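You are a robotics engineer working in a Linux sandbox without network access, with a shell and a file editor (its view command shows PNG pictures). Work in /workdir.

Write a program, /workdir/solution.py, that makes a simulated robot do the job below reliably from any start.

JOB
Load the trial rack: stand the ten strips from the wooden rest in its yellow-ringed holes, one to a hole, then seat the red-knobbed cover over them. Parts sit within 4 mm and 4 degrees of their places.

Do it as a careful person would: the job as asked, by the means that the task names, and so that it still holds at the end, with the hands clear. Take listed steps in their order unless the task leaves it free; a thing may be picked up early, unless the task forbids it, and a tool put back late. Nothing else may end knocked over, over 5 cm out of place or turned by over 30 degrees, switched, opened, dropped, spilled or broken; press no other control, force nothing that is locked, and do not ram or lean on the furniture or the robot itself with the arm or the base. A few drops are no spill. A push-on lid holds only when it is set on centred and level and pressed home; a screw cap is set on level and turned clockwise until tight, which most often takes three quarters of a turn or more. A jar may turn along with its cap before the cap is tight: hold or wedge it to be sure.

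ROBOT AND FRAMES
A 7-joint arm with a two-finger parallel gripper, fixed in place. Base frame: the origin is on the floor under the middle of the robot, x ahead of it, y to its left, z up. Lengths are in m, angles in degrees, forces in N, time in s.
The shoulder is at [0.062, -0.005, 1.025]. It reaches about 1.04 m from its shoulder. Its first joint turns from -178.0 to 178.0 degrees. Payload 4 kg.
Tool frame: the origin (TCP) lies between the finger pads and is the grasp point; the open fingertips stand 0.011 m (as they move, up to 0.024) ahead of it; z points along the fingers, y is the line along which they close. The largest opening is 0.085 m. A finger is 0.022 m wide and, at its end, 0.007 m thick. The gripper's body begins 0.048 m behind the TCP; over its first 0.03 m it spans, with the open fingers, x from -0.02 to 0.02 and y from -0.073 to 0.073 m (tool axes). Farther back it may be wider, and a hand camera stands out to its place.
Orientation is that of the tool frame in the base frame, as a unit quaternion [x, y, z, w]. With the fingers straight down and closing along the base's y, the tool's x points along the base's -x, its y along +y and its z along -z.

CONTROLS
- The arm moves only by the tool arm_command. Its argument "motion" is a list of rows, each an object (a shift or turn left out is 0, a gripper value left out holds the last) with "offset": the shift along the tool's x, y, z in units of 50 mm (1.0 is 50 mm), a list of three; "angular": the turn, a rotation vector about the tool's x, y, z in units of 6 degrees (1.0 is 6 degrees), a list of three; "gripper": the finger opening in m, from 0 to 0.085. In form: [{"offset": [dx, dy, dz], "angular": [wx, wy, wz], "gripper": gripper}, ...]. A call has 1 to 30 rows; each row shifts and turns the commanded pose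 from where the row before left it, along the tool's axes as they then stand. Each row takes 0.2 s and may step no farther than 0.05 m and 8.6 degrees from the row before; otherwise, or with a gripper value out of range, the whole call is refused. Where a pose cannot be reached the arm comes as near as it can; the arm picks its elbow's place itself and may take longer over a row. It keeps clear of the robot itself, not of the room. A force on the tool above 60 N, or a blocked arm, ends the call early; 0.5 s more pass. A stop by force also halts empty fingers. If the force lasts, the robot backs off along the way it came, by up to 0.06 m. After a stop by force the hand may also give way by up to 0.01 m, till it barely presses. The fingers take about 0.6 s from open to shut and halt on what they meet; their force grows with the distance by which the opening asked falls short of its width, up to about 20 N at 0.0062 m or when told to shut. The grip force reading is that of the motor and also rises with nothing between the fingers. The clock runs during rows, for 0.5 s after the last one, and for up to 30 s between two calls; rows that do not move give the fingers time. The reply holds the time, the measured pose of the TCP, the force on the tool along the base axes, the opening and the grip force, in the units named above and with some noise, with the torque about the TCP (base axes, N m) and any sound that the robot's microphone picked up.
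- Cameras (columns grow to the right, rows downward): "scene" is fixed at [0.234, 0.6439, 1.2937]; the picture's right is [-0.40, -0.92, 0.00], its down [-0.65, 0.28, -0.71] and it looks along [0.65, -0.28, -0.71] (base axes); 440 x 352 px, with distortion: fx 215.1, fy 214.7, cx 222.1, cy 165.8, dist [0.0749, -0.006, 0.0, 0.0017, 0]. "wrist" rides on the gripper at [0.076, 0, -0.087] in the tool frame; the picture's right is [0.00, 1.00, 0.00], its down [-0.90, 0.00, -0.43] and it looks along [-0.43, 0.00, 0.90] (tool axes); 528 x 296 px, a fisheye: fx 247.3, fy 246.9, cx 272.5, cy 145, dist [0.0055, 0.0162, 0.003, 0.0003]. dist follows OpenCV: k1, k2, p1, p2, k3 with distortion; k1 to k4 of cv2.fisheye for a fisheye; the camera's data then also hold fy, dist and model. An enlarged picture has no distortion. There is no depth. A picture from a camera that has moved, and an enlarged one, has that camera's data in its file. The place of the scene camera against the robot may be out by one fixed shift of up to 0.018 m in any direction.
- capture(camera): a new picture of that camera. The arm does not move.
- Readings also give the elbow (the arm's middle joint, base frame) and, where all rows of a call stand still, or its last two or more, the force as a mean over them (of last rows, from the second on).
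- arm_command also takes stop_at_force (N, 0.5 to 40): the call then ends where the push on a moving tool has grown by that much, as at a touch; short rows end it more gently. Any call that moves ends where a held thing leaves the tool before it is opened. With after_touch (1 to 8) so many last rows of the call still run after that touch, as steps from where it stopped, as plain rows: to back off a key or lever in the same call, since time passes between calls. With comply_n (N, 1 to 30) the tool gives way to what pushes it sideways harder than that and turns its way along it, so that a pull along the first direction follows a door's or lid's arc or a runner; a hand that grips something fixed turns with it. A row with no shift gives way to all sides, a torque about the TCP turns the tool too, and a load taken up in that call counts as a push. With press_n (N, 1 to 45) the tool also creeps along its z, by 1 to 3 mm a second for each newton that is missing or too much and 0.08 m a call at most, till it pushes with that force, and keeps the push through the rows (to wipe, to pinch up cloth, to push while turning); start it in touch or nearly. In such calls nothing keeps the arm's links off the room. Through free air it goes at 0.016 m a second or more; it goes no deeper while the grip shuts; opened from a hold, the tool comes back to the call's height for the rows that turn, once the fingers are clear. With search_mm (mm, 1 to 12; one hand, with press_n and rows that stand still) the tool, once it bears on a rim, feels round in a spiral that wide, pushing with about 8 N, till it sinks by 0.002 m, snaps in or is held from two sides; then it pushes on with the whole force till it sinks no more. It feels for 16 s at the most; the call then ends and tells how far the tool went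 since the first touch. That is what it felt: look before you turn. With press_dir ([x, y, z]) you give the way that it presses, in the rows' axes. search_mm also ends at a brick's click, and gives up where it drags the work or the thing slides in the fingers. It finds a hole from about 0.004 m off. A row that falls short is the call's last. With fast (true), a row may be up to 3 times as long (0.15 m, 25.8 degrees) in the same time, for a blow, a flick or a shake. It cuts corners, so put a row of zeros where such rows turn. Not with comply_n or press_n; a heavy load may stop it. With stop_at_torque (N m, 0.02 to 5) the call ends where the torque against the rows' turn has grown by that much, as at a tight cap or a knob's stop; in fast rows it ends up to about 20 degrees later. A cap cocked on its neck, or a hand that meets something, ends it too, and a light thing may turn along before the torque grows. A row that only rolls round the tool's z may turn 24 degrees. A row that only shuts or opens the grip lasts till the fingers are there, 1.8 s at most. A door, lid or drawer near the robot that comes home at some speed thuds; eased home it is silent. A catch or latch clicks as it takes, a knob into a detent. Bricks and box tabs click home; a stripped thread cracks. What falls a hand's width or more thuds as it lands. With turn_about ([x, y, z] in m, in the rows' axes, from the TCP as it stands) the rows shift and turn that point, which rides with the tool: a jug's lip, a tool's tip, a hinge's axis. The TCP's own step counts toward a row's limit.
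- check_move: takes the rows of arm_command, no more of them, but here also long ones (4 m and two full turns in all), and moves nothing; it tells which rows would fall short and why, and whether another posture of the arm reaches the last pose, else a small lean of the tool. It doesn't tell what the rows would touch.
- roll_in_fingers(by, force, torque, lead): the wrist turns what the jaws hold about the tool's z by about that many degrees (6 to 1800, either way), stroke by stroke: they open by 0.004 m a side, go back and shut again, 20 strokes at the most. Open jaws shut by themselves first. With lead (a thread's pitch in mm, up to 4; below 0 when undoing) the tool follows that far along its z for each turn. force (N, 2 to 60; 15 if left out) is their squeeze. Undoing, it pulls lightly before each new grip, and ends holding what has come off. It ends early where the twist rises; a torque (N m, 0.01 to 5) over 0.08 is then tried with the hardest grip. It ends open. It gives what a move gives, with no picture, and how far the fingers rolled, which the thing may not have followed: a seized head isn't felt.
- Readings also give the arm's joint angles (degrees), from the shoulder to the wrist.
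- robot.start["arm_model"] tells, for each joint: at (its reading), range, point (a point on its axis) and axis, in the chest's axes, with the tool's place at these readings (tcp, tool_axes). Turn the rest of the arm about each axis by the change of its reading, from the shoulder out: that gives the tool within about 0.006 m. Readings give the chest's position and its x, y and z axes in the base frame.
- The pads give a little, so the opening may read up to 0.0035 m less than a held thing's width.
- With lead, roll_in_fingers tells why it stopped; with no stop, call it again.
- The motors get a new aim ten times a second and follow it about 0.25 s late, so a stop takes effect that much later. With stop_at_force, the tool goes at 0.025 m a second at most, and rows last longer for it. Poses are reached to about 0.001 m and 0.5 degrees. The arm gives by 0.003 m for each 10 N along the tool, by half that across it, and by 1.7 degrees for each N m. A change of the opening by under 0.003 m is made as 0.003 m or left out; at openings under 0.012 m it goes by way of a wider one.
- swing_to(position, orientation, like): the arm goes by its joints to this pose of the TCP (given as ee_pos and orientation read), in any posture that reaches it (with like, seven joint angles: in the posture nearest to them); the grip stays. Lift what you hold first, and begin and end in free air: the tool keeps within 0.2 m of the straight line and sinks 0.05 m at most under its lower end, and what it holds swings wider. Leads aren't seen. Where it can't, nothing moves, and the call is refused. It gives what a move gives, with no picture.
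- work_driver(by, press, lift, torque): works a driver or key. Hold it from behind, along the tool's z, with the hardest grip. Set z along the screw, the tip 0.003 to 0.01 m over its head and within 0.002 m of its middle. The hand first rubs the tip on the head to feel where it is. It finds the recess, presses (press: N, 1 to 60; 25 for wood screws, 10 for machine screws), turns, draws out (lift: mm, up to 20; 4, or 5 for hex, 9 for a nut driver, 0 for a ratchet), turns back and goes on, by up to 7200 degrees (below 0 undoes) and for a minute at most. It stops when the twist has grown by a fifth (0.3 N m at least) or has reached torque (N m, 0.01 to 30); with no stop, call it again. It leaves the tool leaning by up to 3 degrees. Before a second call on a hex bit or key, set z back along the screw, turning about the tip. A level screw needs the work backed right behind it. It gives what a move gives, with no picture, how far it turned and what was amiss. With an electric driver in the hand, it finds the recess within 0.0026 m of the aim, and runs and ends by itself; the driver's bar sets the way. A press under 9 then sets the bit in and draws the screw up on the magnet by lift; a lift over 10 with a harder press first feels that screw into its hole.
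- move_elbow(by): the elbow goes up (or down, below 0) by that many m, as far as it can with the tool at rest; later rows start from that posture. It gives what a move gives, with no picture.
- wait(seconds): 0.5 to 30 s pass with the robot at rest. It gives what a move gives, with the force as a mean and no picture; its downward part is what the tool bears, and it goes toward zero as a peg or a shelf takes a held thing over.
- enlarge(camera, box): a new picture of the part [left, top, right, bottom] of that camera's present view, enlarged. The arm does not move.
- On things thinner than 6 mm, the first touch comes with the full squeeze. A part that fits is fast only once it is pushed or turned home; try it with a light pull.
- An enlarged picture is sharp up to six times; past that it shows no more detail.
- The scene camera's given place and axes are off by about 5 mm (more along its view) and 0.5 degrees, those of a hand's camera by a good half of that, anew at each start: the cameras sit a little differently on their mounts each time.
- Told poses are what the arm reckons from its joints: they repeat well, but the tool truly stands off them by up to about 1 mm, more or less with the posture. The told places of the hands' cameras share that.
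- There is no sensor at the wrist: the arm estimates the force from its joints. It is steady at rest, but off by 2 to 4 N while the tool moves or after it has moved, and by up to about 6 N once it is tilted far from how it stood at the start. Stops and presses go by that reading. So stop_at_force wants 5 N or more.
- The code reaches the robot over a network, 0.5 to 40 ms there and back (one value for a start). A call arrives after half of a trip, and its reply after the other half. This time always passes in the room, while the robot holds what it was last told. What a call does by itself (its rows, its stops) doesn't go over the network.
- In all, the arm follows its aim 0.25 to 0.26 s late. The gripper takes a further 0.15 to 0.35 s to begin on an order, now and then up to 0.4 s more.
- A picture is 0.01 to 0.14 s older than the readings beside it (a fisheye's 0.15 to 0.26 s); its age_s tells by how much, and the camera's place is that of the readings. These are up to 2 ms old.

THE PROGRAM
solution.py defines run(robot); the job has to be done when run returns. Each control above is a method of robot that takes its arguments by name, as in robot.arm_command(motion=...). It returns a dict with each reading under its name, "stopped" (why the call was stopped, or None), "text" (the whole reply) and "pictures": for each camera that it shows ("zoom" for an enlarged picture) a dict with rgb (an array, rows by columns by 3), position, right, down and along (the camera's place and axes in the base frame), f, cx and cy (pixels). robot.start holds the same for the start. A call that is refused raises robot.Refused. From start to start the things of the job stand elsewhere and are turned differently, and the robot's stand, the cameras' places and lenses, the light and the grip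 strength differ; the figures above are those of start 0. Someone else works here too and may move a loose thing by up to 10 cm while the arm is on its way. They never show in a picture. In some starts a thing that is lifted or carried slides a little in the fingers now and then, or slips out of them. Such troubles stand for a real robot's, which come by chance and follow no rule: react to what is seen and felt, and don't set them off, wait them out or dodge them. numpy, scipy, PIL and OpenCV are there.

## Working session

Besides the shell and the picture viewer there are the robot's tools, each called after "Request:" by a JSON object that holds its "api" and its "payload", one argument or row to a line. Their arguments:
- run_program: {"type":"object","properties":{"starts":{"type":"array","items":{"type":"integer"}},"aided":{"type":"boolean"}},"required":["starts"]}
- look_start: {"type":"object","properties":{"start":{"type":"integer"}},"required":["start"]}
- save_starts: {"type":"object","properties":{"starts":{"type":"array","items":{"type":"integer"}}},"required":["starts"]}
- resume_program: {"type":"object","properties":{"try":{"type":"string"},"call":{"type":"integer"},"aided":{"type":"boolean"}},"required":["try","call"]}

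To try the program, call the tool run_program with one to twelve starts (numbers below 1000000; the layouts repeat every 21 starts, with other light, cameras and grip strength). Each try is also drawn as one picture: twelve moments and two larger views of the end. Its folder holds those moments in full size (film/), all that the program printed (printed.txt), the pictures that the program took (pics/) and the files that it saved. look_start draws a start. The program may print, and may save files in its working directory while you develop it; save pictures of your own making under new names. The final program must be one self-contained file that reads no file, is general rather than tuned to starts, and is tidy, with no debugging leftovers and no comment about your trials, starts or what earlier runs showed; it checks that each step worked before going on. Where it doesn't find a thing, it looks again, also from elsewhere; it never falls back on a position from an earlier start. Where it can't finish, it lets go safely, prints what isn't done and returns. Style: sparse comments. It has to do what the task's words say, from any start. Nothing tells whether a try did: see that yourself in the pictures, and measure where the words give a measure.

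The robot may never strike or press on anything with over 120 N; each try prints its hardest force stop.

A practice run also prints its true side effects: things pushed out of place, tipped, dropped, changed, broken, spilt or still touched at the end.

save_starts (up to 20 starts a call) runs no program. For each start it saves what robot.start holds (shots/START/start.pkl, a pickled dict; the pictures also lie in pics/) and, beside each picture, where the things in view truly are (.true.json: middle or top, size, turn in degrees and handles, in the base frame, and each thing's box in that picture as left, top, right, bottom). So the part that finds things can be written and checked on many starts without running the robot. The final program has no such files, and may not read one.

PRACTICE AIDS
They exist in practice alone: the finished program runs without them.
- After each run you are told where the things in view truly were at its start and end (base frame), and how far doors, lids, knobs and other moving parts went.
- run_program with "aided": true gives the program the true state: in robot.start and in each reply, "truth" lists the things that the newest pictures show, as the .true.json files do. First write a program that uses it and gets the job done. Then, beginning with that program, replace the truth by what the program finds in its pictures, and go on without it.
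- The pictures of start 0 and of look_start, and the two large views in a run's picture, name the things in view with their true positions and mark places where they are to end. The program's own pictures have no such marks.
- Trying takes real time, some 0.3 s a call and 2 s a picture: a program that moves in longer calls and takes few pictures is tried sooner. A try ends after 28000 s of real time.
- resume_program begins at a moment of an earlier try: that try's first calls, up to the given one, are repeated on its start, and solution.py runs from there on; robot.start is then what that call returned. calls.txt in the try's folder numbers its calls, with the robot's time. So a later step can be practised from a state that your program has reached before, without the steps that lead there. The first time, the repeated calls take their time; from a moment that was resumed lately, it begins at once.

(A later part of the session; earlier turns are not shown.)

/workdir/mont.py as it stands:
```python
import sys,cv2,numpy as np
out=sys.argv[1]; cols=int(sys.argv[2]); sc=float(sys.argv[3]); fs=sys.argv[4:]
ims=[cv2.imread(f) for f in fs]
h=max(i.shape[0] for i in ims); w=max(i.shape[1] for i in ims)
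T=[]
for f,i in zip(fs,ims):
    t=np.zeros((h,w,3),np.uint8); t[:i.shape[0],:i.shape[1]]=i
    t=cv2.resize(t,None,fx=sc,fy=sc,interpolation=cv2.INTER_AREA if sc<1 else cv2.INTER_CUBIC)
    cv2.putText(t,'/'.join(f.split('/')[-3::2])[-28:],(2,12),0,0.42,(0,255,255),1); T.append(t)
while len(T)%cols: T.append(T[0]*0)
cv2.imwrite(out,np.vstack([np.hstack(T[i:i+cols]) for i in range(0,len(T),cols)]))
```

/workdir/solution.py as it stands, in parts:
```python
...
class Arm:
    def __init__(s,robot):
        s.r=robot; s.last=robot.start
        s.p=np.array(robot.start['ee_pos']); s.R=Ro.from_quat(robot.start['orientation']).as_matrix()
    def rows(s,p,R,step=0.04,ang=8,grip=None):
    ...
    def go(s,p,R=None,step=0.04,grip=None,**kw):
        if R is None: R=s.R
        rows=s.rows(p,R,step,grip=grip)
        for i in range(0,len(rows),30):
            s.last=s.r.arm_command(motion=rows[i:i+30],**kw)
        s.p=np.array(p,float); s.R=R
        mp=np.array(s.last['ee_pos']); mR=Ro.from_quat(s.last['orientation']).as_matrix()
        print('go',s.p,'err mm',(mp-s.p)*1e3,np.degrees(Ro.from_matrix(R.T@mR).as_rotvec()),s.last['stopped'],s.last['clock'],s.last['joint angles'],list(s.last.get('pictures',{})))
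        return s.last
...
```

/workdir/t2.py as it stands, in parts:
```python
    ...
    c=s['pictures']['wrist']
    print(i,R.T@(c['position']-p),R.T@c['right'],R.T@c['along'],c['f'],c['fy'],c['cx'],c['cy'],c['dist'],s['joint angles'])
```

View /workdir/m1.png

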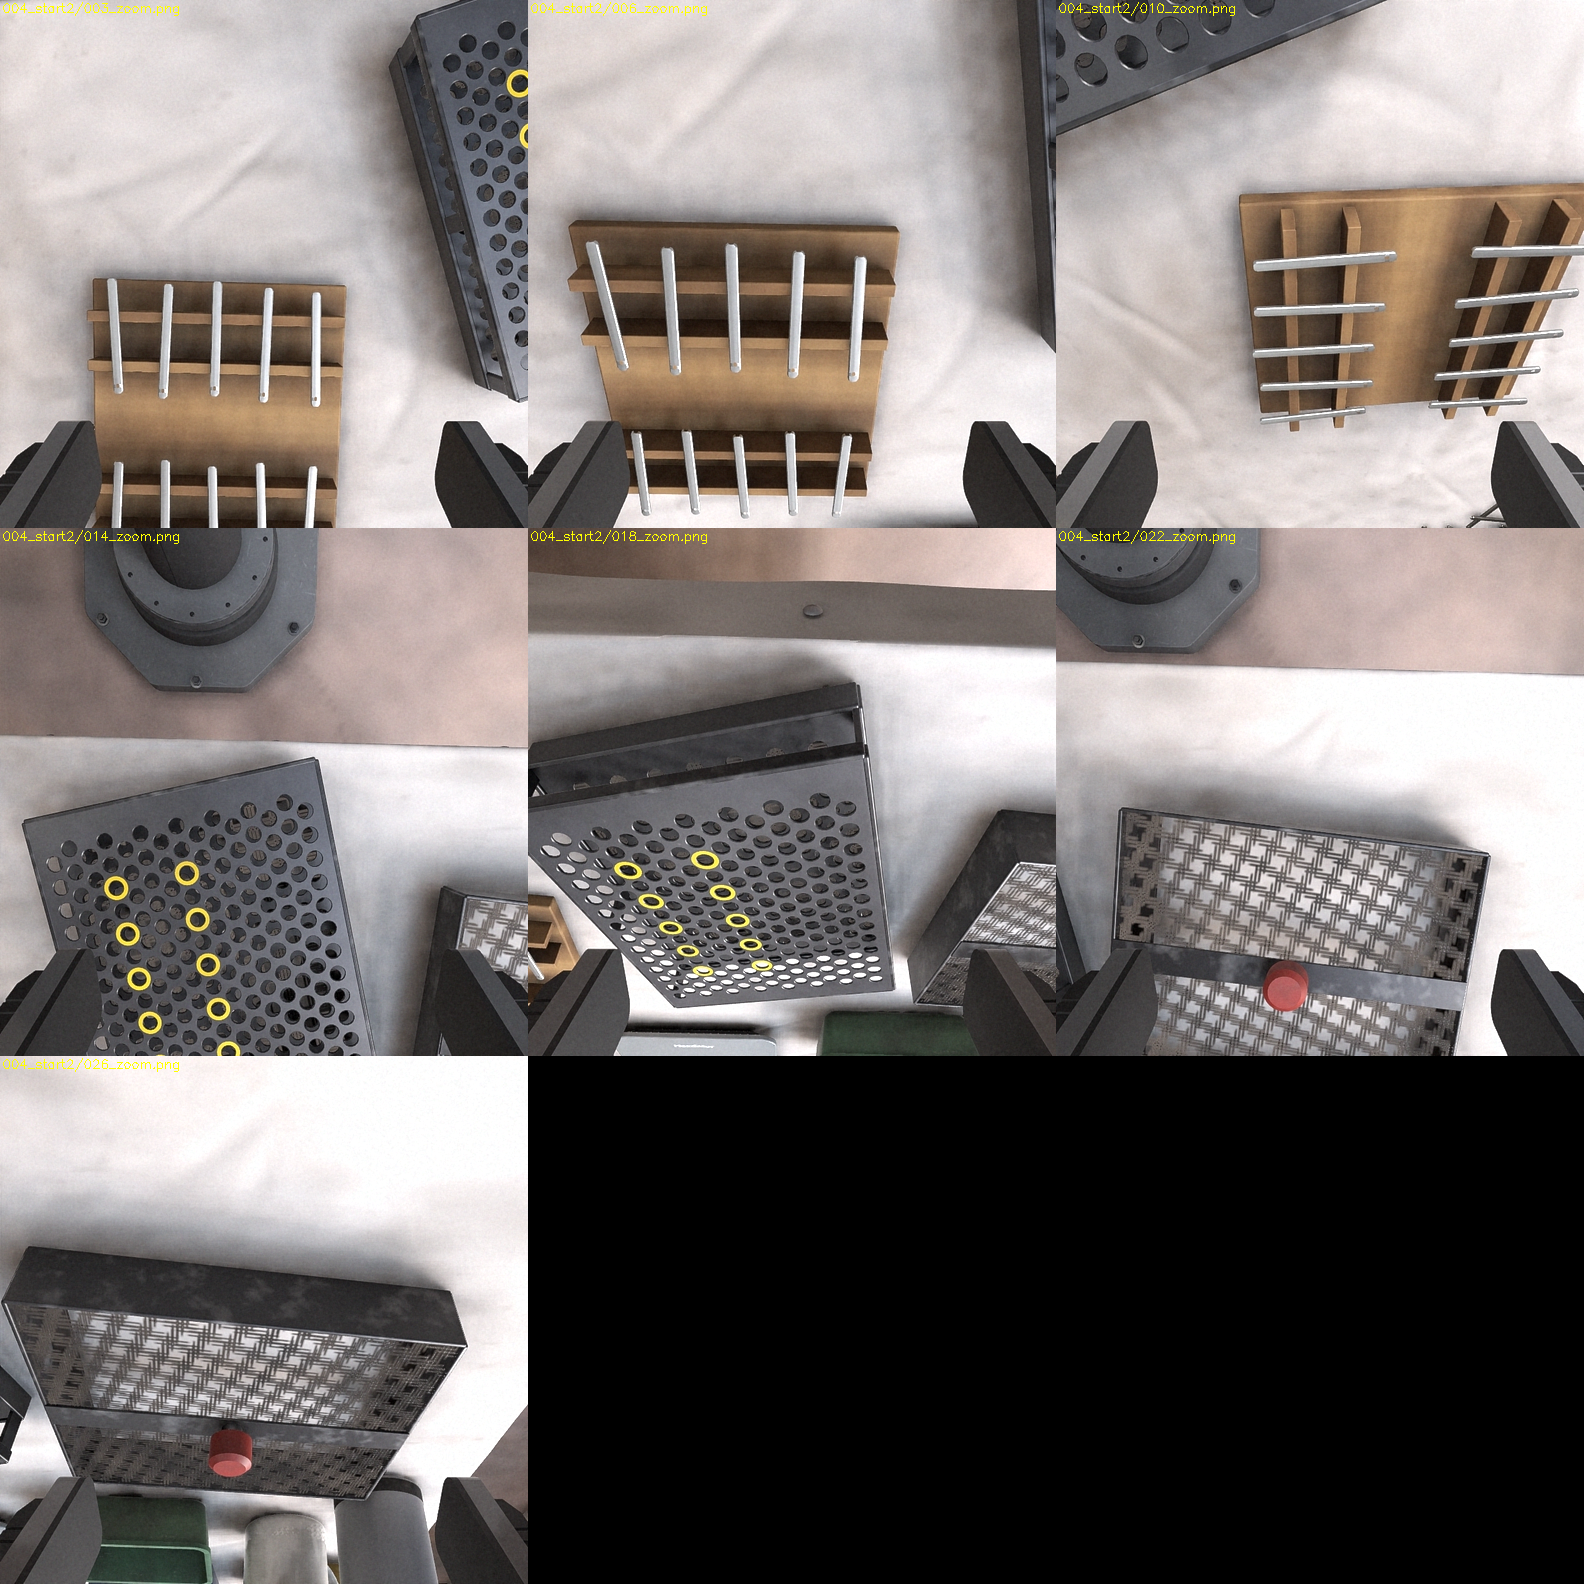

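```bash
cd /workdir; cat > lib0.py <<'E'
import numpy as np, cv2, pickle
from scipy.spatial.transform import Rotation as Ro
np.set_printoptions(precision=4,suppress=True)
def ori(cam_heading, lean=0.0):
    # tool +x (camera side) toward cam_heading; lean>0: fingers point toward the camera side (camera on top)
    R=np.diag([1.,-1,-1])
    return Ro.from_euler('z',cam_heading,degrees=True).as_matrix()@Ro.from_euler('y',-lean,degrees=True).as_matrix()@R
def proj(c,P):
    v=np.array(P)-c['position']; x,y,z=v@c['right'],v@c['down'],v@c['along']
    if c.get('model')=='fisheye':
        r=np.hypot(x,y); t=np.arctan2(r,z); k=c['dist']; td=t*(1+k[0]*t**2+k[1]*t**4+k[2]*t**6+k[3]*t**8)
        return np.array([c['cx']+c['f']*td*x/r,c['cy']+c['fy']*td*y/r])
    return np.array([c['cx']+c['f']*x/z,c['cy']+c['f']*y/z])
class Arm:
    def __init__(s,robot):
        s.r=robot; s.last=robot.start; s.sync()
    def sync(s):
        s.p=np.array(s.last['ee_pos']); s.R=Ro.from_quat(s.last['orientation']).as_matrix()
    def rows(s,p,R,step=0.04,ang=8,grip=None):
        d=np.array(p)-s.p; w=Ro.from_matrix(s.R.T@R).as_rotvec()
        n=int(max(1,np.ceil(np.linalg.norm(d)/step),np.ceil(np.degrees(np.linalg.norm(w))/ang)))
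        out=[];Rc=s.R
        for i in range(n):
            row={'offset':list(map(float,Rc.T@d/n/0.05)),'angular':list(map(float,np.degrees(w)/n/6))}
            if grip is not None: row['gripper']=grip
            out.append(row); Rc=Rc@Ro.from_rotvec(w/n).as_matrix()
        return out
    def rep(s,tag):
        mp=np.array(s.last['ee_pos']); mR=Ro.from_quat(s.last['orientation']).as_matrix()
        e=np.degrees(Ro.from_matrix(s.R.T@mR).as_rotvec())
        print(tag,s.p,'err',np.round((mp-s.p)*1e3,1),np.round(e,2),s.last['stopped'],s.last['clock'],s.last['joint angles'],'F',s.last['wrist_force'],'gap',s.last['finger_gap'],s.last['gripper_force'])
        if np.linalg.norm(mp-s.p)>0.003 or np.linalg.norm(e)>1.5 or s.last['stopped']: print(s.last['text']); s.sync()
    def go(s,p,R=None,step=0.04,grip=None,still=0,**kw):
        if R is None: R=s.R
        rows=s.rows(p,R,step,grip=grip)+[{}]*still
        for i in range(0,len(rows),30):
            s.last=s.r.arm_command(motion=rows[i:i+30],**kw)
        s.p=np.array(p,float); s.R=R; s.rep('go')
        return s.last
    def swing(s,p,R,like=None):
        kw={} if like is None else {'like':like}
        s.last=s.r.swing_to(position=list(map(float,p)),orientation=list(map(float,Ro.from_matrix(R).as_quat())),**kw)
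        s.p=np.array(p,float); s.R=R; s.rep('swing')
    def grip(s,g):
        s.last=s.r.arm_command(motion=[{'gripper':g}]); s.rep('grip')
    def zoom(s,P,half,cam='wrist'):
        if cam=='wrist':
            c=dict(s.r.start['pictures']['wrist']); R0=Ro.from_quat(s.r.start['orientation']).as_matrix(); T=s.R@R0.T
            c['position']=s.p+T@(c['position']-s.r.start['ee_pos'])
            for k in ['right','down','along']: c[k]=T@c[k]
        else: c=s.r.start['pictures']['scene']
        u,v=proj(c,P); H,W=c['rgb'].shape[:2]
        u=np.clip(u,half,W-half); v=np.clip(v,half,H-half)
        r=s.r.enlarge(camera=cam,box=[int(u-half),int(v-half),int(u+half),int(v+half)])
        z=r['pictures']['zoom']; print('zoom',int(u),int(v),half,z['f'],z['cx'],z['cy'],z['rgb'].shape,z['along']@c['along'])
        return r
    def look(s,t,R,dist,swing=False):
        al=R@np.array([-0.43,0,0.903]); p=np.array(t)-al*dist-R@np.array([0.0768,0,-0.087])
        if swing: s.swing(p,R)
        else: s.go(p,R,still=2)
E
cat lib0.py > solution.py; cat >> solution.py <<'E'
def run(robot):
    a=Arm(robot)
    rack=np.array([0.564,0.127,0.8]); rest=np.array([0.568,-0.115,0.779]); cov=np.array([0.598,0.403,0.8])
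    a.swing([0.45,0.25,1.05],ori(0),like=[-30,15,0,90,0,75,0])
    a.zoom(a.p+[0,0,0.08],45,'scene')
    a.go([0.45,0.25,1.05],ori(0,45),grip=0.0)
    a.zoom(a.p+[-0.05,0,0.06],45,'scene')
    robot.capture(camera='wrist')
    a.zoom(a.p+a.R[:,2]*0.015,44)
    a.grip(0.012)
    a.zoom(a.p+a.R[:,2]*0.015,44)
    a.grip(0.085)
    for lean in (20,45,55):
        a.look(rack+[-0.05,0,0],ori(14,lean),0.22)
        a.zoom(rack+[-0.04,0,-0.01],120)
    a.zoom(rack+[-0.08,0,-0.02],44)
    a.go(a.p+[0,0,0.1])
    a.look(rack,ori(14,25),0.3)
    a.zoom(rack,120)
    a.look(rack,ori(14,25),0.17)
    a.zoom(rack,120)
    a.zoom(rack+[0.03,0,0],44)
    a.go(a.p+[0,0,0.1])
    a.look(rest,ori(-24,25),0.25)
    a.zoom(rest,120)
    a.look(rest+[-0.046,0.02,0],ori(-24,45),0.17)
    a.zoom(rest+[-0.046,0.02,0],50)
    a.go(a.p+[0,0,0.1])
    a.look(cov,ori(8,25),0.3)
    a.zoom(cov,120)
    a.look(cov,ori(8,55),0.22)
    a.zoom(cov,120)
    a.zoom(cov,44)
    for t in a.last['truth']: print(t)
E
```

```text
(no output)
```

Request:
{"api": "run_program", "payload": {
  "starts": [12],
  "aided": true
}}

```text
start 12: the program ran to its end; ended at 35 s after 33 calls; force stops 0; side effects: none; picture: runs/005_start12/film.png
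truly, at the start (base frame, m): trial rack middle [0.564, 0.127, 0.775], turned -76.0 degrees; test strip middle [0.546, -0.044, 0.779], turned -22.0 degrees; test strip middle [0.534, -0.069, 0.779], turned -25.0 degrees; test strip middle [0.52, -0.094, 0.779], turned -24.0 degrees; test strip middle [0.51, -0.12, 0.779], turned -26.0 degrees; test strip middle [0.497, -0.145, 0.779], turned -21.0 degrees; test strip middle [0.592, -0.186, 0.779], turned -26.0 degrees; trial cover middle [0.598, 0.403, 0.782], turned 98.0 degrees; wooden rest middle [0.568, -0.115, 0.764], turned -114.0 degrees
truly, at the end (base frame, m): trial rack middle [0.564, 0.127, 0.775], turned -76.0 degrees; test strip middle [0.637, -0.084, 0.779], turned -25.0 degrees; trial cover middle [0.598, 0.403, 0.782], turned 98.0 degrees; vacuum flask middle [0.77, 0.475, 0.876], turned 90.0 degrees; flask cup middle [0.77, 0.475, 0.982], turned 90.0 degrees; spare strip middle [0.816, 0.256, 0.755], turned 90.0 degrees; enamel mug middle [0.865, 0.41, 0.79], turned 50.0 degrees; spare strip middle [0.826, 0.258, 0.755], turned 93.0 degrees; top-up tub middle [0.83, 0.25, 0.775], turned 88.0 degrees; spare strip middle [0.836, 0.243, 0.755], turned 92.0 degrees; spare strip middle [0.845, 0.232, 0.755], turned 90.0 degrees; spare strip middle [0.855, 0.239, 0.755], turned 89.0 degrees; spare strip middle [0.865, 0.236, 0.755], turned 87.0 degrees
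0.17 -0.22  0.29] None 35.0 [22.9, 60.6, -60.0, 111.8, -61.7, -84.8, 48.7] F [-0.4, -0.5, 1.5] gap 0.0851 0.0
zoom 271 144 120 458.0 267.8 266.4 (528, 528, 3) 0.9999315211455746
zoom 271 144 44 1450.3 272.7 270.1 (528, 528, 3) 0.9999315211455746
{'name': 'trial rack', 'centre': [0.564, 0.127, 0.775], 'size': [0.2, 0.16, 0.05], 'yaw': -76.0, 'tilt': 0, 'foot_top_z': [0.75, 0.8]}
{'name': 'test strip', 'centre': [0.546, -0.044, 0.779], 'size': [0.064, 0.005, 0.002], 'yaw': -22.0, 'tilt': 0, 'foot_top_z': [0.778, 0.78]}
{'name': 'test strip', 'centre': [0.534, -0.069, 0.779], 'size': [0.064, 0.005, 0.002], 'yaw': -25.0, 'tilt': 0, 'foot_top_z': [0.778, 0.78]}
{'name': 'test strip', 'centre': [0.52, -0.094, 0.779], 'size': [0.064, 0.005, 0.002], 'yaw': -24.0, 'tilt': 0, 'foot_top_z': [0.778, 0.78]}
{'name': 'test strip', 'centre': [0.51, -0.12, 0.779], 'size': [0.064, 0.005, 0.002], 'yaw': -26.0, 'tilt': 0, 'foot_top_z': [0.778, 0.78]}
{'name': 'test strip', 'centre': [0.497, -0.145, 0.779], 'size': [0.064, 0.005, 0.002], 'yaw': -21.0, 'tilt': 0, 'foot_top_z': [0.778, 0.78]}
{'name': 'test strip', 'centre': [0.637, -0.084, 0.779], 'size': [0.064, 0.005, 0.002], 'yaw': -25.0, 'tilt': 0, 'foot_top_z': [0.778, 0.78]}
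{'name': 'test strip', 'centre': [0.625, -0.109, 0.779], 'size': [0.064, 0.005, 0.002], 'yaw': -21.0, 'tilt': 0, 'foot_top_z': [0.778, 0.78]}
{'name': 'test strip', 'centre': [0.616, -0.136, 0.779], 'size': [0.064, 0.005, 0.002], 'yaw': -22.0, 'tilt': 0, 'foot_top_z': [0.778, 0.78]}
{'name': 'test strip', 'centre': [0.602, -0.16, 0.779], 'size': [0.064, 0.005, 0.002], 'yaw': -24.0, 'tilt': 0, 'foot_top_z': [0.778, 0.78]}
{'name': 'test strip', 'centre': [0.592, -0.186, 0.779], 'size': [0.064, 0.005, 0.002], 'yaw': -26.0, 'tilt': 0, 'foot_top_z': [0.778, 0.78]}
{'name': 'trial cover', 'centre': [0.598, 0.403, 0.782], 'size': [0.21, 0.17, 0.065], 'yaw': 98.0, 'tilt': 0, 'foot_top_z': [0.75, 0.815]}
{'name': 'vacuum flask', 'centre': [0.77, 0.475, 0.876], 'size': [0.076, 0.076, 0.253], 'yaw': 90.0, 'tilt': 0, 'foot_top_z': [0.75, 1.003]}
{'name': 'flask cup', 'centre': [0.77, 0.475, 0.982], 'size': [0.074, 0.072, 0.066], 'yaw': 90.0, 'tilt': 0, 'foot_top_z': [0.949, 1.015]}
{'name': 'spare strip', 'centre': [0.806, 0.257, 0.755], 'size': [0.064, 0.005, 0.002], 'yaw': 93.0, 'tilt': 0, 'foot_top_z': [0.754, 0.756]}
{'name': 'spare strip', 'centre': [0.816, 0.256, 0.755], 'size': [0.064, 0.005, 0.002], 'yaw': 90.0, 'tilt': 0, 'foot_top_z': [0.754, 0.756]}
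```

```bash
cd /workdir; grep -v "^{" runs/005_start12/printed.txt | cut -c1-220; python3 mont.py m1.png 3 1 $(ls runs/005_start12/pics/*zoom.png | head -9);python3 mont.py m2.png 3 1 $(ls runs/005_start12/pics/*zoom.png | tail -n +10)
```

```text
swing [0.45 0.25 1.05] err [ 0.6 -0.1  0.5] [-0.11  0.    0.  ] None 5.0 [11.9, 25.0, -32.6, 77.9, 13.4, 81.0, -44.1] F [-2.0, 0.7, 0.5] gap 0.0851 0.1
zoom 155 159 45 570.9 475.3 201.3 (351, 440, 3) 0.99996089
go [0.45 0.25 1.05] err [ 0.2 -0.3  0.3] [ 0.15  0.18 -0.06] None 6.9 [36.7, 6.5, -20.4, 117.7, 60.6, 45.5, -97.0] F [1.5, -1.0, -0.1] gap 0.0 17.1
zoom 176 154 45 570.9 396.5 220.7 (351, 440, 3) 0.99996089
zoom 271 194 44 1391.8 272.7 -28.6 (528, 528, 3) 0.9999519741272238
grip [0.45 0.25 1.05] err [0.1 0.1 0.3] [ 0.15  0.18 -0.06] None 8.0 [36.7, 6.5, -20.5, 117.7, 60.6, 45.5, -97.1] F [0.7, 0.5, -0.5] gap 0.012 0.0
zoom 271 194 44 1391.8 272.7 -28.6 (528, 528, 3) 0.9999791133017913
grip [0.45 0.25 1.05] err [0.1 0.1 0.3] [ 0.15  0.18 -0.06] None 9.7 [36.7, 6.5, -20.5, 117.7, 60.6, 45.5, -97.1] F [0.7, 0.4, -0.5] gap 0.0851 0.1
go [0.4932 0.1218 0.911 ] err [ 0.  -0.1 -0.4] [ 0.14 -0.02 -0.21] None 11.8 [-17.6, 23.5, -43.9, 117.3, 38.7, 30.3, -38.1] F [-1.9, -0.7, 0.5] gap 0.0851 0.0
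zoom 274 133 120 451.2 259.9 294.7 (528, 528, 3) 0.9999826139897553
go [0.4496 0.1109 0.8915] err [9.  2.4 4.1] [ 0.05 -4.91 -0.05] None 15.3 [6.5, 16.4, -12.8, 145.1, -15.7, -22.0, 13.3] F [-1.1, -0.1, 3.6] gap 0.0851 0.1
clock: 15.3
ee_pos: [0.4586, 0.1133, 0.8956]
orientation: [0.932, 0.115, 0.34, -0.042]
wrist_force: [-1.1, -0.1, 3.6]
ft_torque: [-0.16, 0.13, 0.19]
finger_gap: 0.0851
gripper_force: 0.1
joint angles: [6.5, 16.4, -12.8, 145.1, -15.7, -22.0, 13.3]
elbow: [0.1769, 0.0079, 1.429]
out of reach, approached as far as the arm can: row 4 (row 4: joint 4 at its end (1 is at the shoulder); short by 0.01 m and 5.0 degrees)
joints allow a turn about the tool's z of: [240.0, -170.0]
chest position: [-0.0001, 0.0001, 1.0248]
chest axes: [[1.0, 0.0, 0.0], [0.0, 1.0, 0.0], [0.0, 0.0, 1.0]]
zoom 274 138 120 454.8 259.9 281.9 (528, 528, 3) 0.9999181887513475
go [0.4352 0.1073 0.8786] err [23.5  6.2 17.2] [  0.06 -14.91  -0.04] None 16.1 [6.6, 16.4, -12.8, 145.1, -15.6, -22.0, 13.2] F [-1.0, -0.2, 3.7] gap 0.0851 0.0
clock: 16.1
ee_pos: [0.4587, 0.1135, 0.8958]
orientation: [0.932, 0.115, 0.34, -0.042]
wrist_force: [-1.0, -0.2, 3.7]
ft_torque: [-0.16, 0.14, 0.19]
finger_gap: 0.0851
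gripper_force: 0.0
joint angles: [6.6, 16.4, -12.8, 145.1, -15.6, -22.0, 13.2]
elbow: [0.1769, 0.0079, 1.429]
out of reach, approached as far as the arm can: row 1 (row 1: joint 4 at its end (1 is at the shoulder); short by 0.015 m and 7.0 degrees)
joints allow a turn about the tool's z of: [240.0, -170.0]
chest position: [-0.0001, 0.0001, 1.0248]
chest axes: [[1.0, 0.0, 0.0], [0.0, 1.0, 0.0], [0.0, 0.0, 1.0]]
zoom 274 138 120 454.8 259.9 281.9 (528, 528, 3) 0.9999730118589332
zoom 264 181 44 1414.6 315.8 46.0 (528, 528, 3) 0.9999730118589332
go [0.4587 0.1135 0.9958] err [ 0.4 -0.3  0. ] [0. 0. 0.] None 19.7 [-60.5, 27.2, -100.6, 133.3, -97.9, -37.8, 98.2] F [-0.2, -0.9, 0.8] gap 0.0851 0.1
go [0.5345 0.1196 0.9887] err [ 0.1 -0.  -0.5] [-0.05 -0.09  0.1 ] None 21.1 [-39.2, 41.3, -87.6, 107.8, -116.0, -59.4, 124.6] F [-1.9, -0.3, 0.0] gap 0.0851 0.1
zoom 271 144 120 458.0 267.8 266.4 (528, 528, 3) 1.0000304072831254
go [0.5335 0.1194 0.8587] err [-0.7 -0.2 -0.8] [-0.07  0.02  0.1 ] None 22.9 [-30.5, 49.3, -70.6, 119.4, -92.7, -47.5, 103.7] F [-1.0, -0.6, 1.2] gap 0.0851 0.1
zoom 271 144 120 458.0 267.8 266.4 (528, 528, 3) 1.0000248871234965
zoom 282 103 44 1401.2 205.9 516.4 (528, 528, 3) 1.000024113495136
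go [0.5335 0.1194 0.9587] err [-0.3 -0.4  0.1] [-0.07  0.02  0.1 ] None 24.1 [-37.6, 41.8, -83.4, 111.3, -112.5, -55.0, 120.9] F [-1.3, -0.4, 1.0] gap 0.0851 0.0
go [ 0.5398 -0.1025  0.9177] err [-0.1 -0.2  0.1] [ 0.12 -0.1  -0.09] None 26.2 [-54.8, 40.3, -71.8, 114.0, -106.8, -51.6, 101.8] F [-0.1, 0.9, 1.6] gap 0.0851 0.1
zoom 271 144 120 458.0 267.8 266.4 (528, 528, 3) 1.0000285411842535
go [ 0.4766 -0.0748  0.8234] err [ 7.2 -3.1 10.9] [-0.03 -2.4  -0.09] None 28.3 [-40.9, 56.5, -65.3, 145.1, -55.2, -77.0, 42.5] F [-1.0, 1.1, 2.4] gap 0.0851 0.0
clock: 28.3
ee_pos: [0.4838, -0.0779, 0.8343]
orientation: [0.911, -0.193, 0.355, 0.076]
wrist_force: [-1.0, 1.1, 2.4]
ft_torque: [0.0, -0.11, 0.08]
finger_gap: 0.0851
gripper_force: 0.0
joint angles: [-40.9, 56.5, -65.3, 145.1, -55.2, -77.0, 42.5]
elbow: [0.3171, -0.2337, 1.2621]
out of reach, approached as far as the arm can: row 3 (row 3: joint 4 at its end (1 is at the shoulder); short by 0.014 m and 2.0 degrees)
joints allow a turn about the tool's z of: [240.0, -130.0]
chest position: [-0.0001, 0.0001, 1.0248]
chest axes: [[1.0, 0.0, 0.0], [0.0, 1.0, 0.0], [0.0, 0.0, 1.0]]
zoom 271 156 50 1262.6 271.9 204.2 (528, 528, 3) 0.999996315212674
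go [ 0.4838 -0.0779  0.9343] err [ 0.7 -0.4 -0.2] [0. 0. 0.] None 29.6 [-55.6, 37.5, -82.0, 138.5, -76.5, -60.6, 60.7] F [-0.2, 0.3, 2.0] gap 0.0851 0.0
go [0.5679 0.3988 0.9887] err [ 0.8 -0.9 -0.6] [-0.2   0.    0.32] None 33.0 [13.7, 54.0, -73.6, 72.9, -104.9, -80.4, 104.8] F [-1.0, -1.2, 1.5] gap 0.0851 0.0
zoom 271 144 120 458.0 267.8 266.4 (528, 528, 3) 1.0000125246975398
go [0.5175 0.3917 0.8786] err [ 1.2 -0.3 -0.3] [-0.17 -0.22  0.29] None 35.0 [22.9, 60.6, -60.0, 111.8, -61.7, -84.8, 48.7] F [-0.4, -0.5, 1.5] gap 0.0851 0.0
zoom 271 144 120 458.0 267.8 266.4 (528, 528, 3) 0.9999315211455746
zoom 271 144 44 1450.3 272.7 270.1 (528, 528, 3) 0.9999315211455746
```

View /workdir/m1.png

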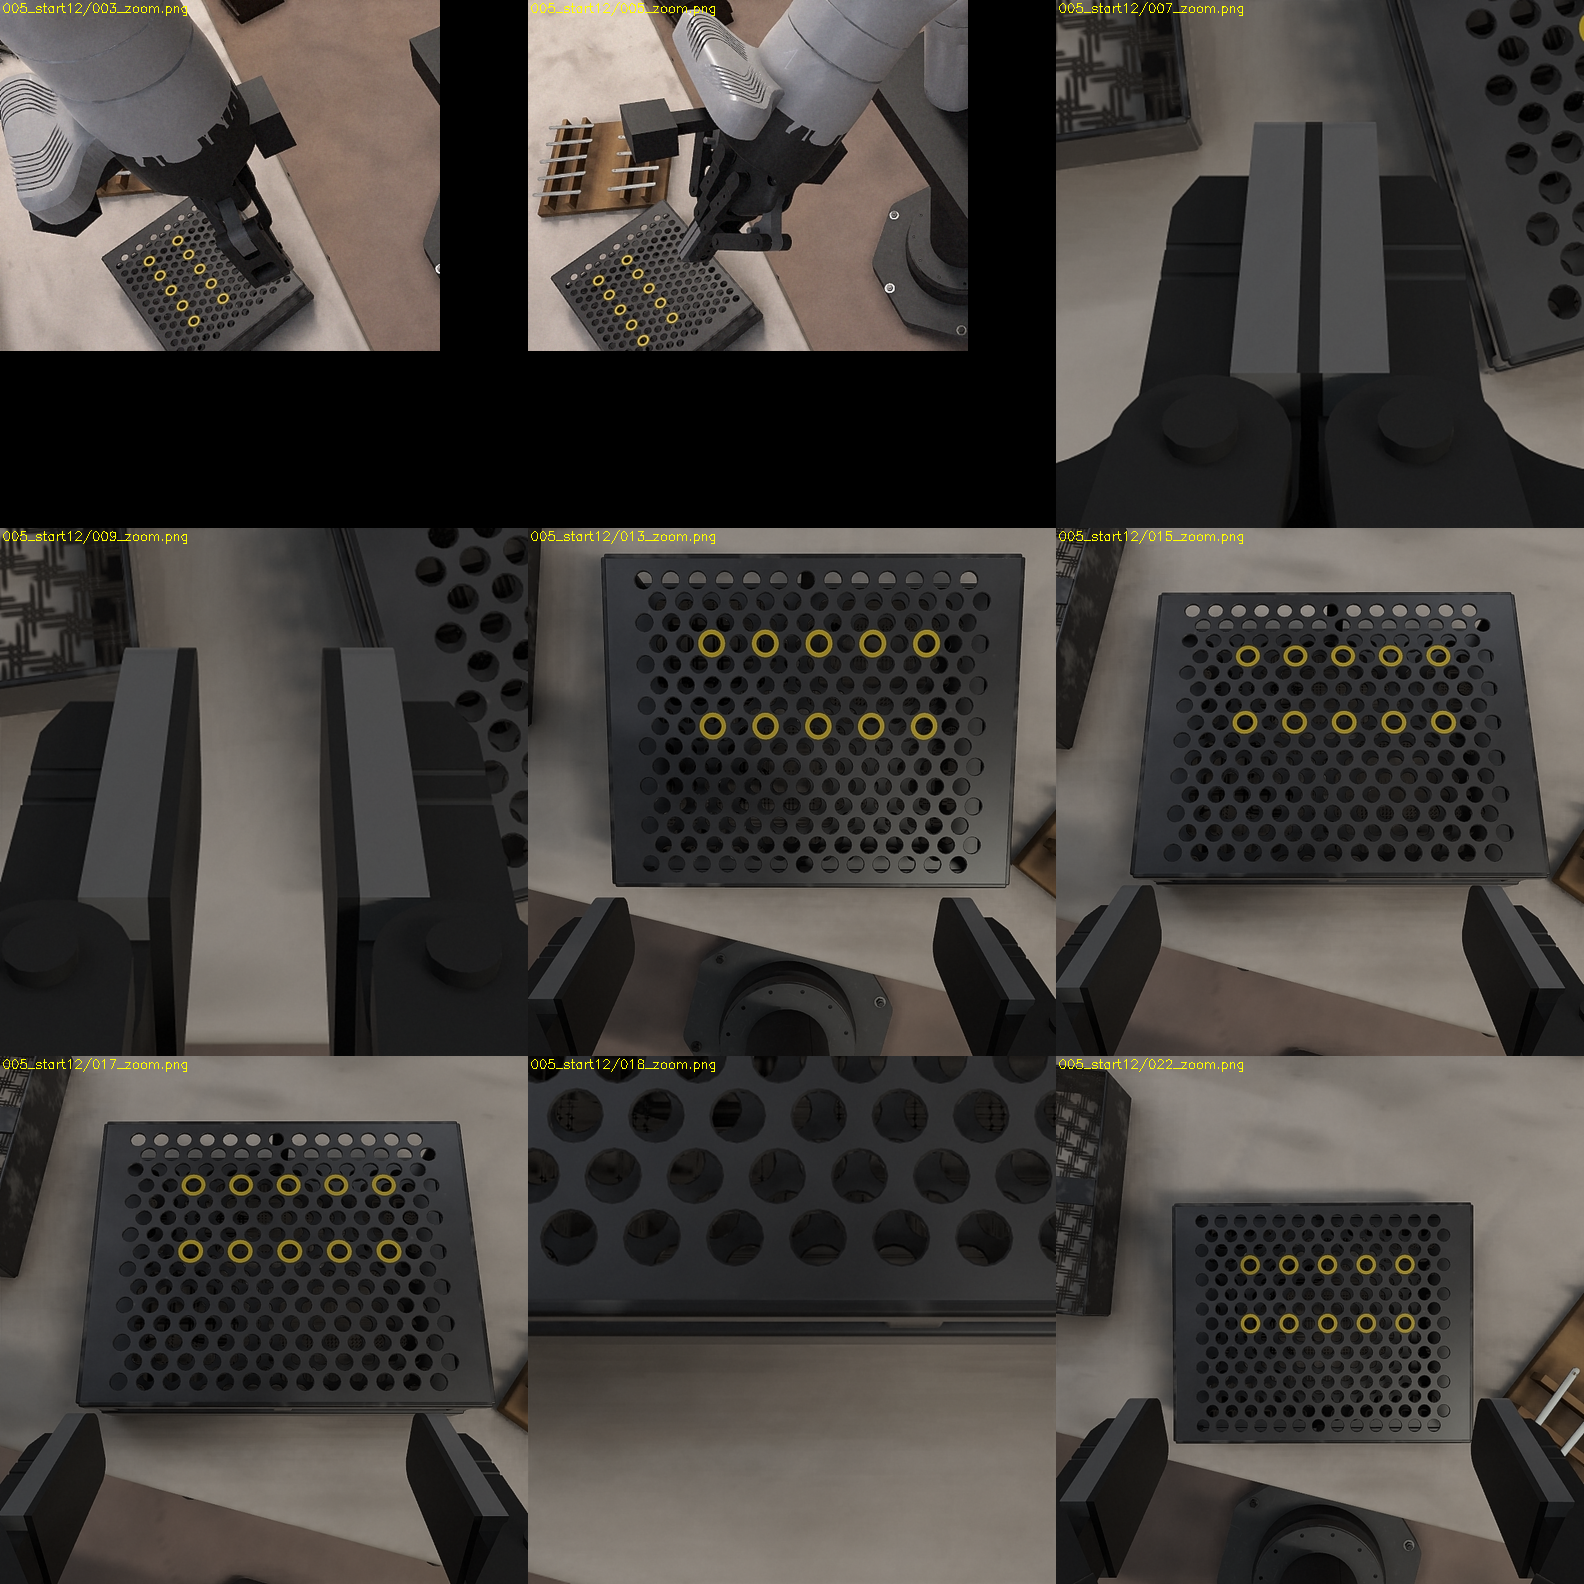

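View /workdir/m2.png

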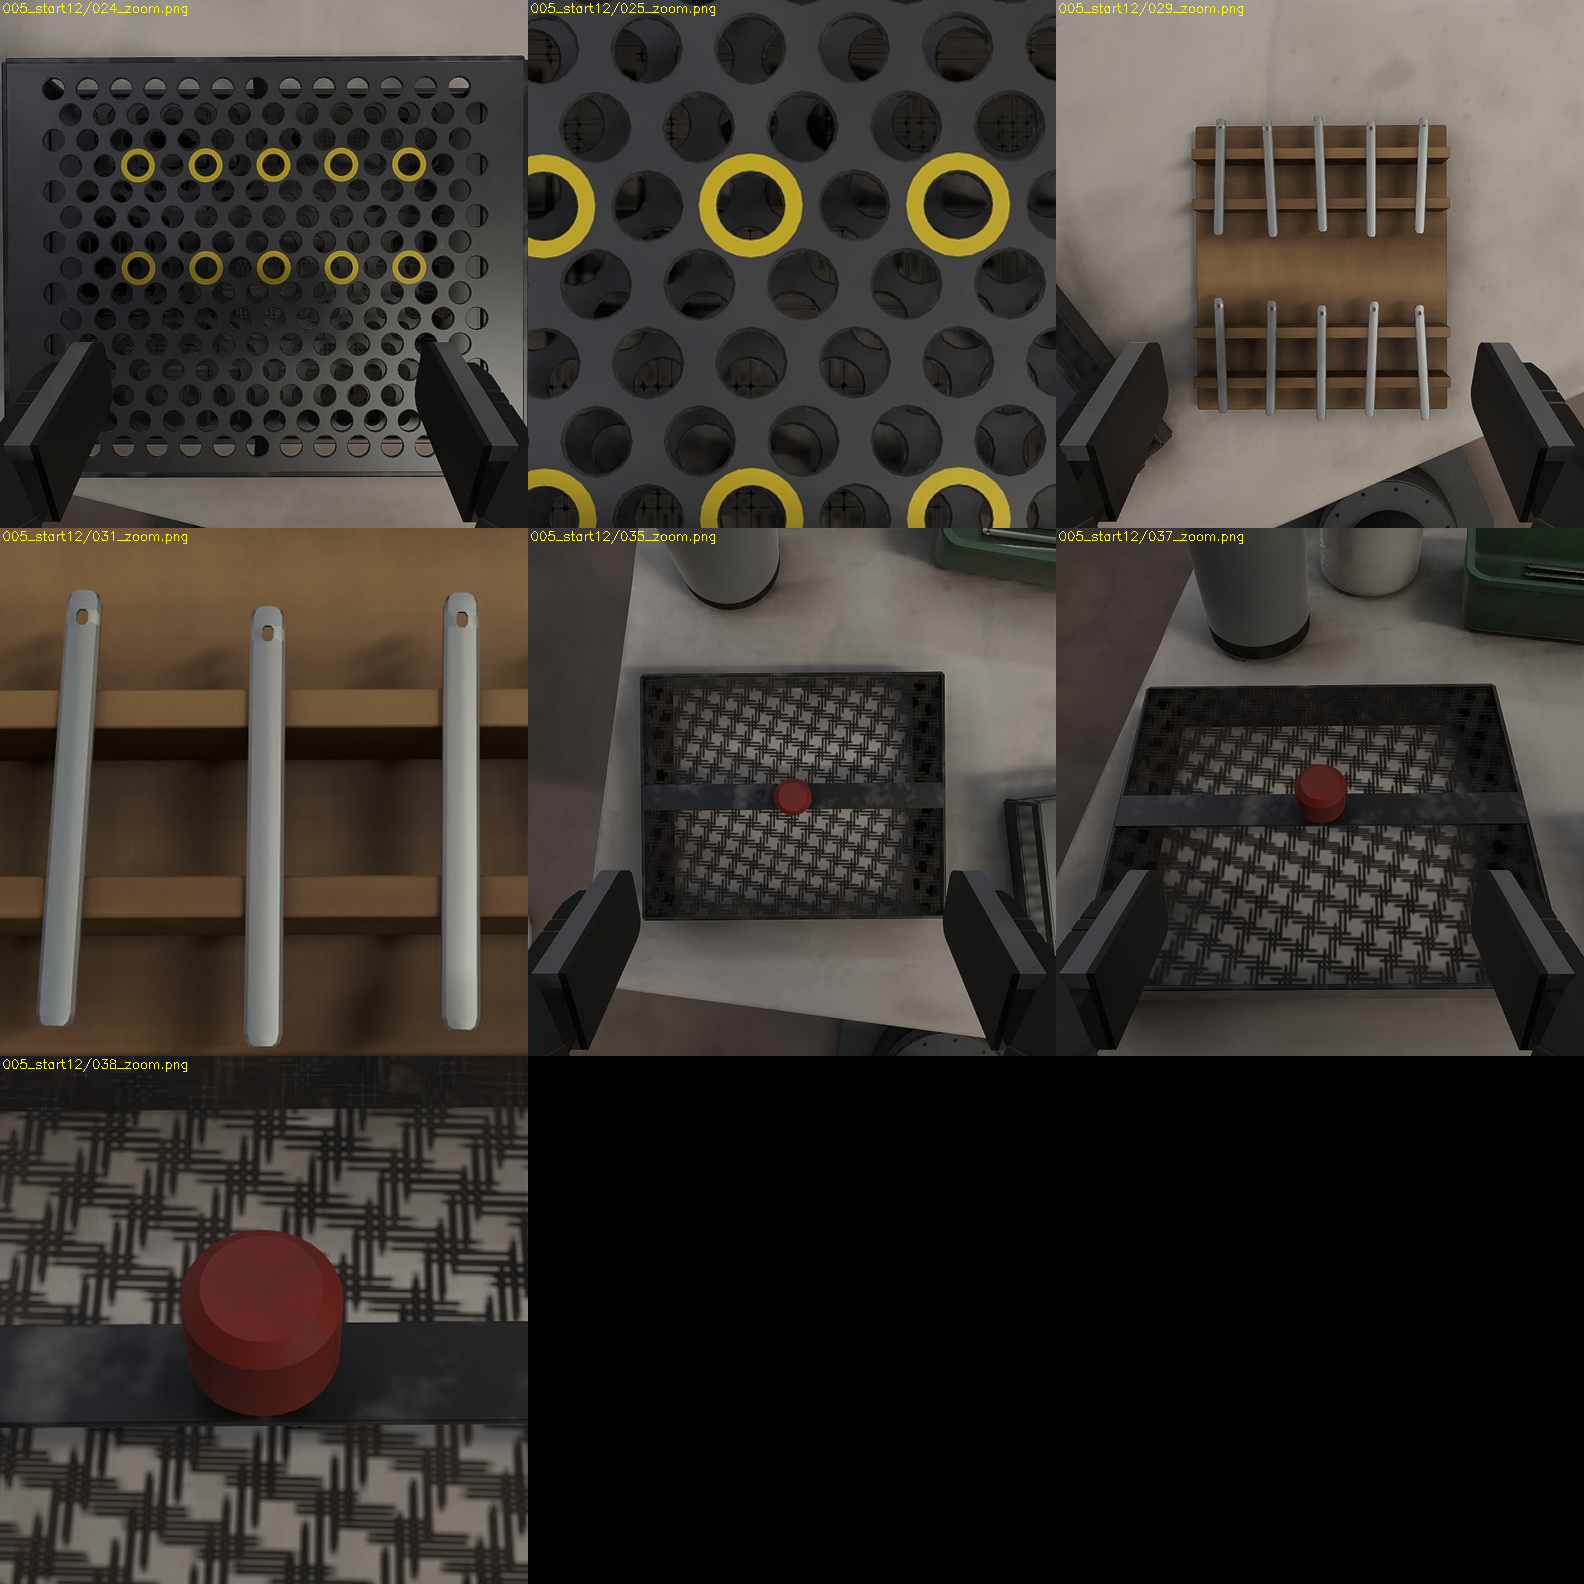

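```bash
cd /workdir; cat lib0.py > solution.py; cat >> solution.py <<'E'
def run(robot):
    a=Arm(robot)
    c=robot.start['pictures']['scene']
    mid=c['position']+0.45*c['along']
    y=c['along']; z=np.array([0,0,-1.]); z=z-y*(z@y); z/=np.linalg.norm(z)
    for sgn in (1,-1):
        R=np.column_stack([np.cross(sgn*y,z),sgn*y,z])
        p=mid+0.09*z
        try:
            a.swing(p,R)
        except robot.Refused as e:
            print(e); continue
        a.grip(0.005)
        a.zoom(mid,65,'scene')
        a.zoom(p-0.03*z,37,'scene')
        print(a.last['ee_pos'],a.last['orientation'])
        R=R@Ro.from_euler('z',90,degrees=True).as_matrix()
        a.go(p,R)
        a.zoom(mid,65,'scene')
        print(a.last['ee_pos'],a.last['orientation'])
        break
E
```

```text
(no output)
```

Request:
{"api": "run_program", "payload": {
  "starts": [13]
}}

```text
start 13: the program ran to its end; ended at 13 s after 6 calls; force stops 0; side effects: none; picture: runs/006_start13/film.png
truly, at the start (base frame, m): trial rack middle [0.678, 0.133, 0.775], turned 148.0 degrees; test strip middle [0.581, -0.142, 0.779], turned -12.0 degrees; test strip middle [0.574, -0.169, 0.779], turned -11.0 degrees; test strip middle [0.571, -0.197, 0.779], turned -13.0 degrees; test strip middle [0.564, -0.224, 0.779], turned -7.0 degrees; test strip middle [0.686, -0.133, 0.779], turned -12.0 degrees; test strip middle [0.679, -0.16, 0.779], turned -7.0 degrees; test strip middle [0.677, -0.188, 0.779], turned -8.0 degrees; test strip middle [0.669, -0.215, 0.779], turned -10.0 degrees; test strip middle [0.666, -0.243, 0.779], turned -13.0 degrees; trial cover middle [0.628, 0.362, 0.782], turned 2.0 degrees; wooden rest middle [0.625, -0.179, 0.764], turned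 -100.0 degrees
truly, at the end (base frame, m): trial rack middle [0.678, 0.133, 0.775], turned 148.0 degrees; test strip middle [0.581, -0.142, 0.779], turned -12.0 degrees; test strip middle [0.574, -0.169, 0.779], turned -11.0 degrees; test strip middle [0.571, -0.197, 0.779], turned -13.0 degrees; test strip middle [0.564, -0.224, 0.779], turned -7.0 degrees; trial cover middle [0.628, 0.362, 0.782], turned 2.0 degrees; flask cup middle [0.82, 0.425, 0.982], turned 90.0 degrees; vacuum flask middle [0.82, 0.425, 0.876], turned 90.0 degrees
swing [0.474  0.3073 1.0356] err [ 0.2 -0.1 -0.2] [-0.01  0.02  0.47] None 8.2 [-12.6, 39.1, -35.8, 84.7, -34.2, 69.7, 17.6] F [3.5, 1.3, 1.1] gap 0.0852 0.0
grip [0.474  0.3073 1.0356] err [ 0.1 -0.2 -0.1] [-0.04 -0.04 -0.16] None 9.9 [-12.6, 39.2, -36.0, 84.6, -34.1, 69.8, 18.0] F [4.8, 0.6, 1.3] gap 0.0057 0.0
zoom 222 165 65 577.4 220.5 177.5 (351, 440, 3) 0.9999801400000001
zoom 222 194 37 1014.4 220.5 41.8 (351, 440, 3) 0.9999801400000001
[0.4741, 0.3071, 1.0355] [0.877, 0.164, -0.082, -0.444]
go [0.474  0.3073 1.0356] err [0.1 0.3 0.1] [ 0.01 -0.16 -0.12] None 12.8 [-1.8, 35.4, -16.6, 85.1, -45.2, 76.2, -63.9] F [4.5, 0.1, 0.3] gap 0.0057 0.0
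zoom 222 165 65 577.4 220.5 177.5 (351, 440, 3) 0.9999801400000001
[0.4741, 0.3076, 1.0357] [0.735, -0.504, -0.373, -0.257]
```

```bash
cd /workdir; cat > t3.py <<'E'
import json,glob,cv2,numpy as np
from scipy.spatial.transform import Rotation as Ro
fs=sorted(glob.glob('runs/006_start13/pics/*zoom.png')); out=[]
for f,(p,q,ax) in zip(fs,[([0.4741, 0.3071, 1.0355],[0.877, 0.164, -0.082, -0.444],0)]*2+[([0.4741, 0.3076, 1.0357],[0.735, -0.504, -0.373, -0.257],1)]):
    c={k:np.array(v) for k,v in json.load(open(f[:-3]+'json')).items()}
    im=cv2.imread(f); R=Ro.from_quat(q).as_matrix()
    s=0.4 if c['f']<800 else 0.2
    X,Z=np.meshgrid(np.arange(-150,150,s*1.25)*s/0.4,np.arange(-260 if s>.3 else -110,50,s*1.25*s/0.4))
    X,Z=np.meshgrid(np.linspace(-375,375,600)*s,np.linspace(-650,100,600)*s+(0 if s>.3 else 20))
    P=np.array(p)+(X[...,None]*R[:,ax]+Z[...,None]*R[:,2])/1000-c['position']
    u=c['cx']+c['f']*(P@c['right'])/(P@c['along']); v=c['cy']+c['f']*(P@c['down'])/(P@c['along'])
    w=cv2.remap(im,u.astype('f'),v.astype('f'),cv2.INTER_CUBIC); w=((w/255.)**0.55*255).astype('u1')
    for t in range(-260,200,20):
        i=int(np.interp(t,X[0],np.arange(600),-9,-9)); j=int(np.interp(t,Z[:,0],np.arange(600),-9,-9))
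        if i>0: w[::3,i]=(0,0,255); cv2.putText(w,str(t),(i-10,595),0,0.33,(255,0,0))
        if j>0: w[j,::3]=(0,0,255); cv2.putText(w,str(t),(2,j),0,0.35,(255,0,0))
    out.append(w)
cv2.imwrite('m1.png',np.hstack(out))
E
python3 t3.py
```

```text
(no output)
```

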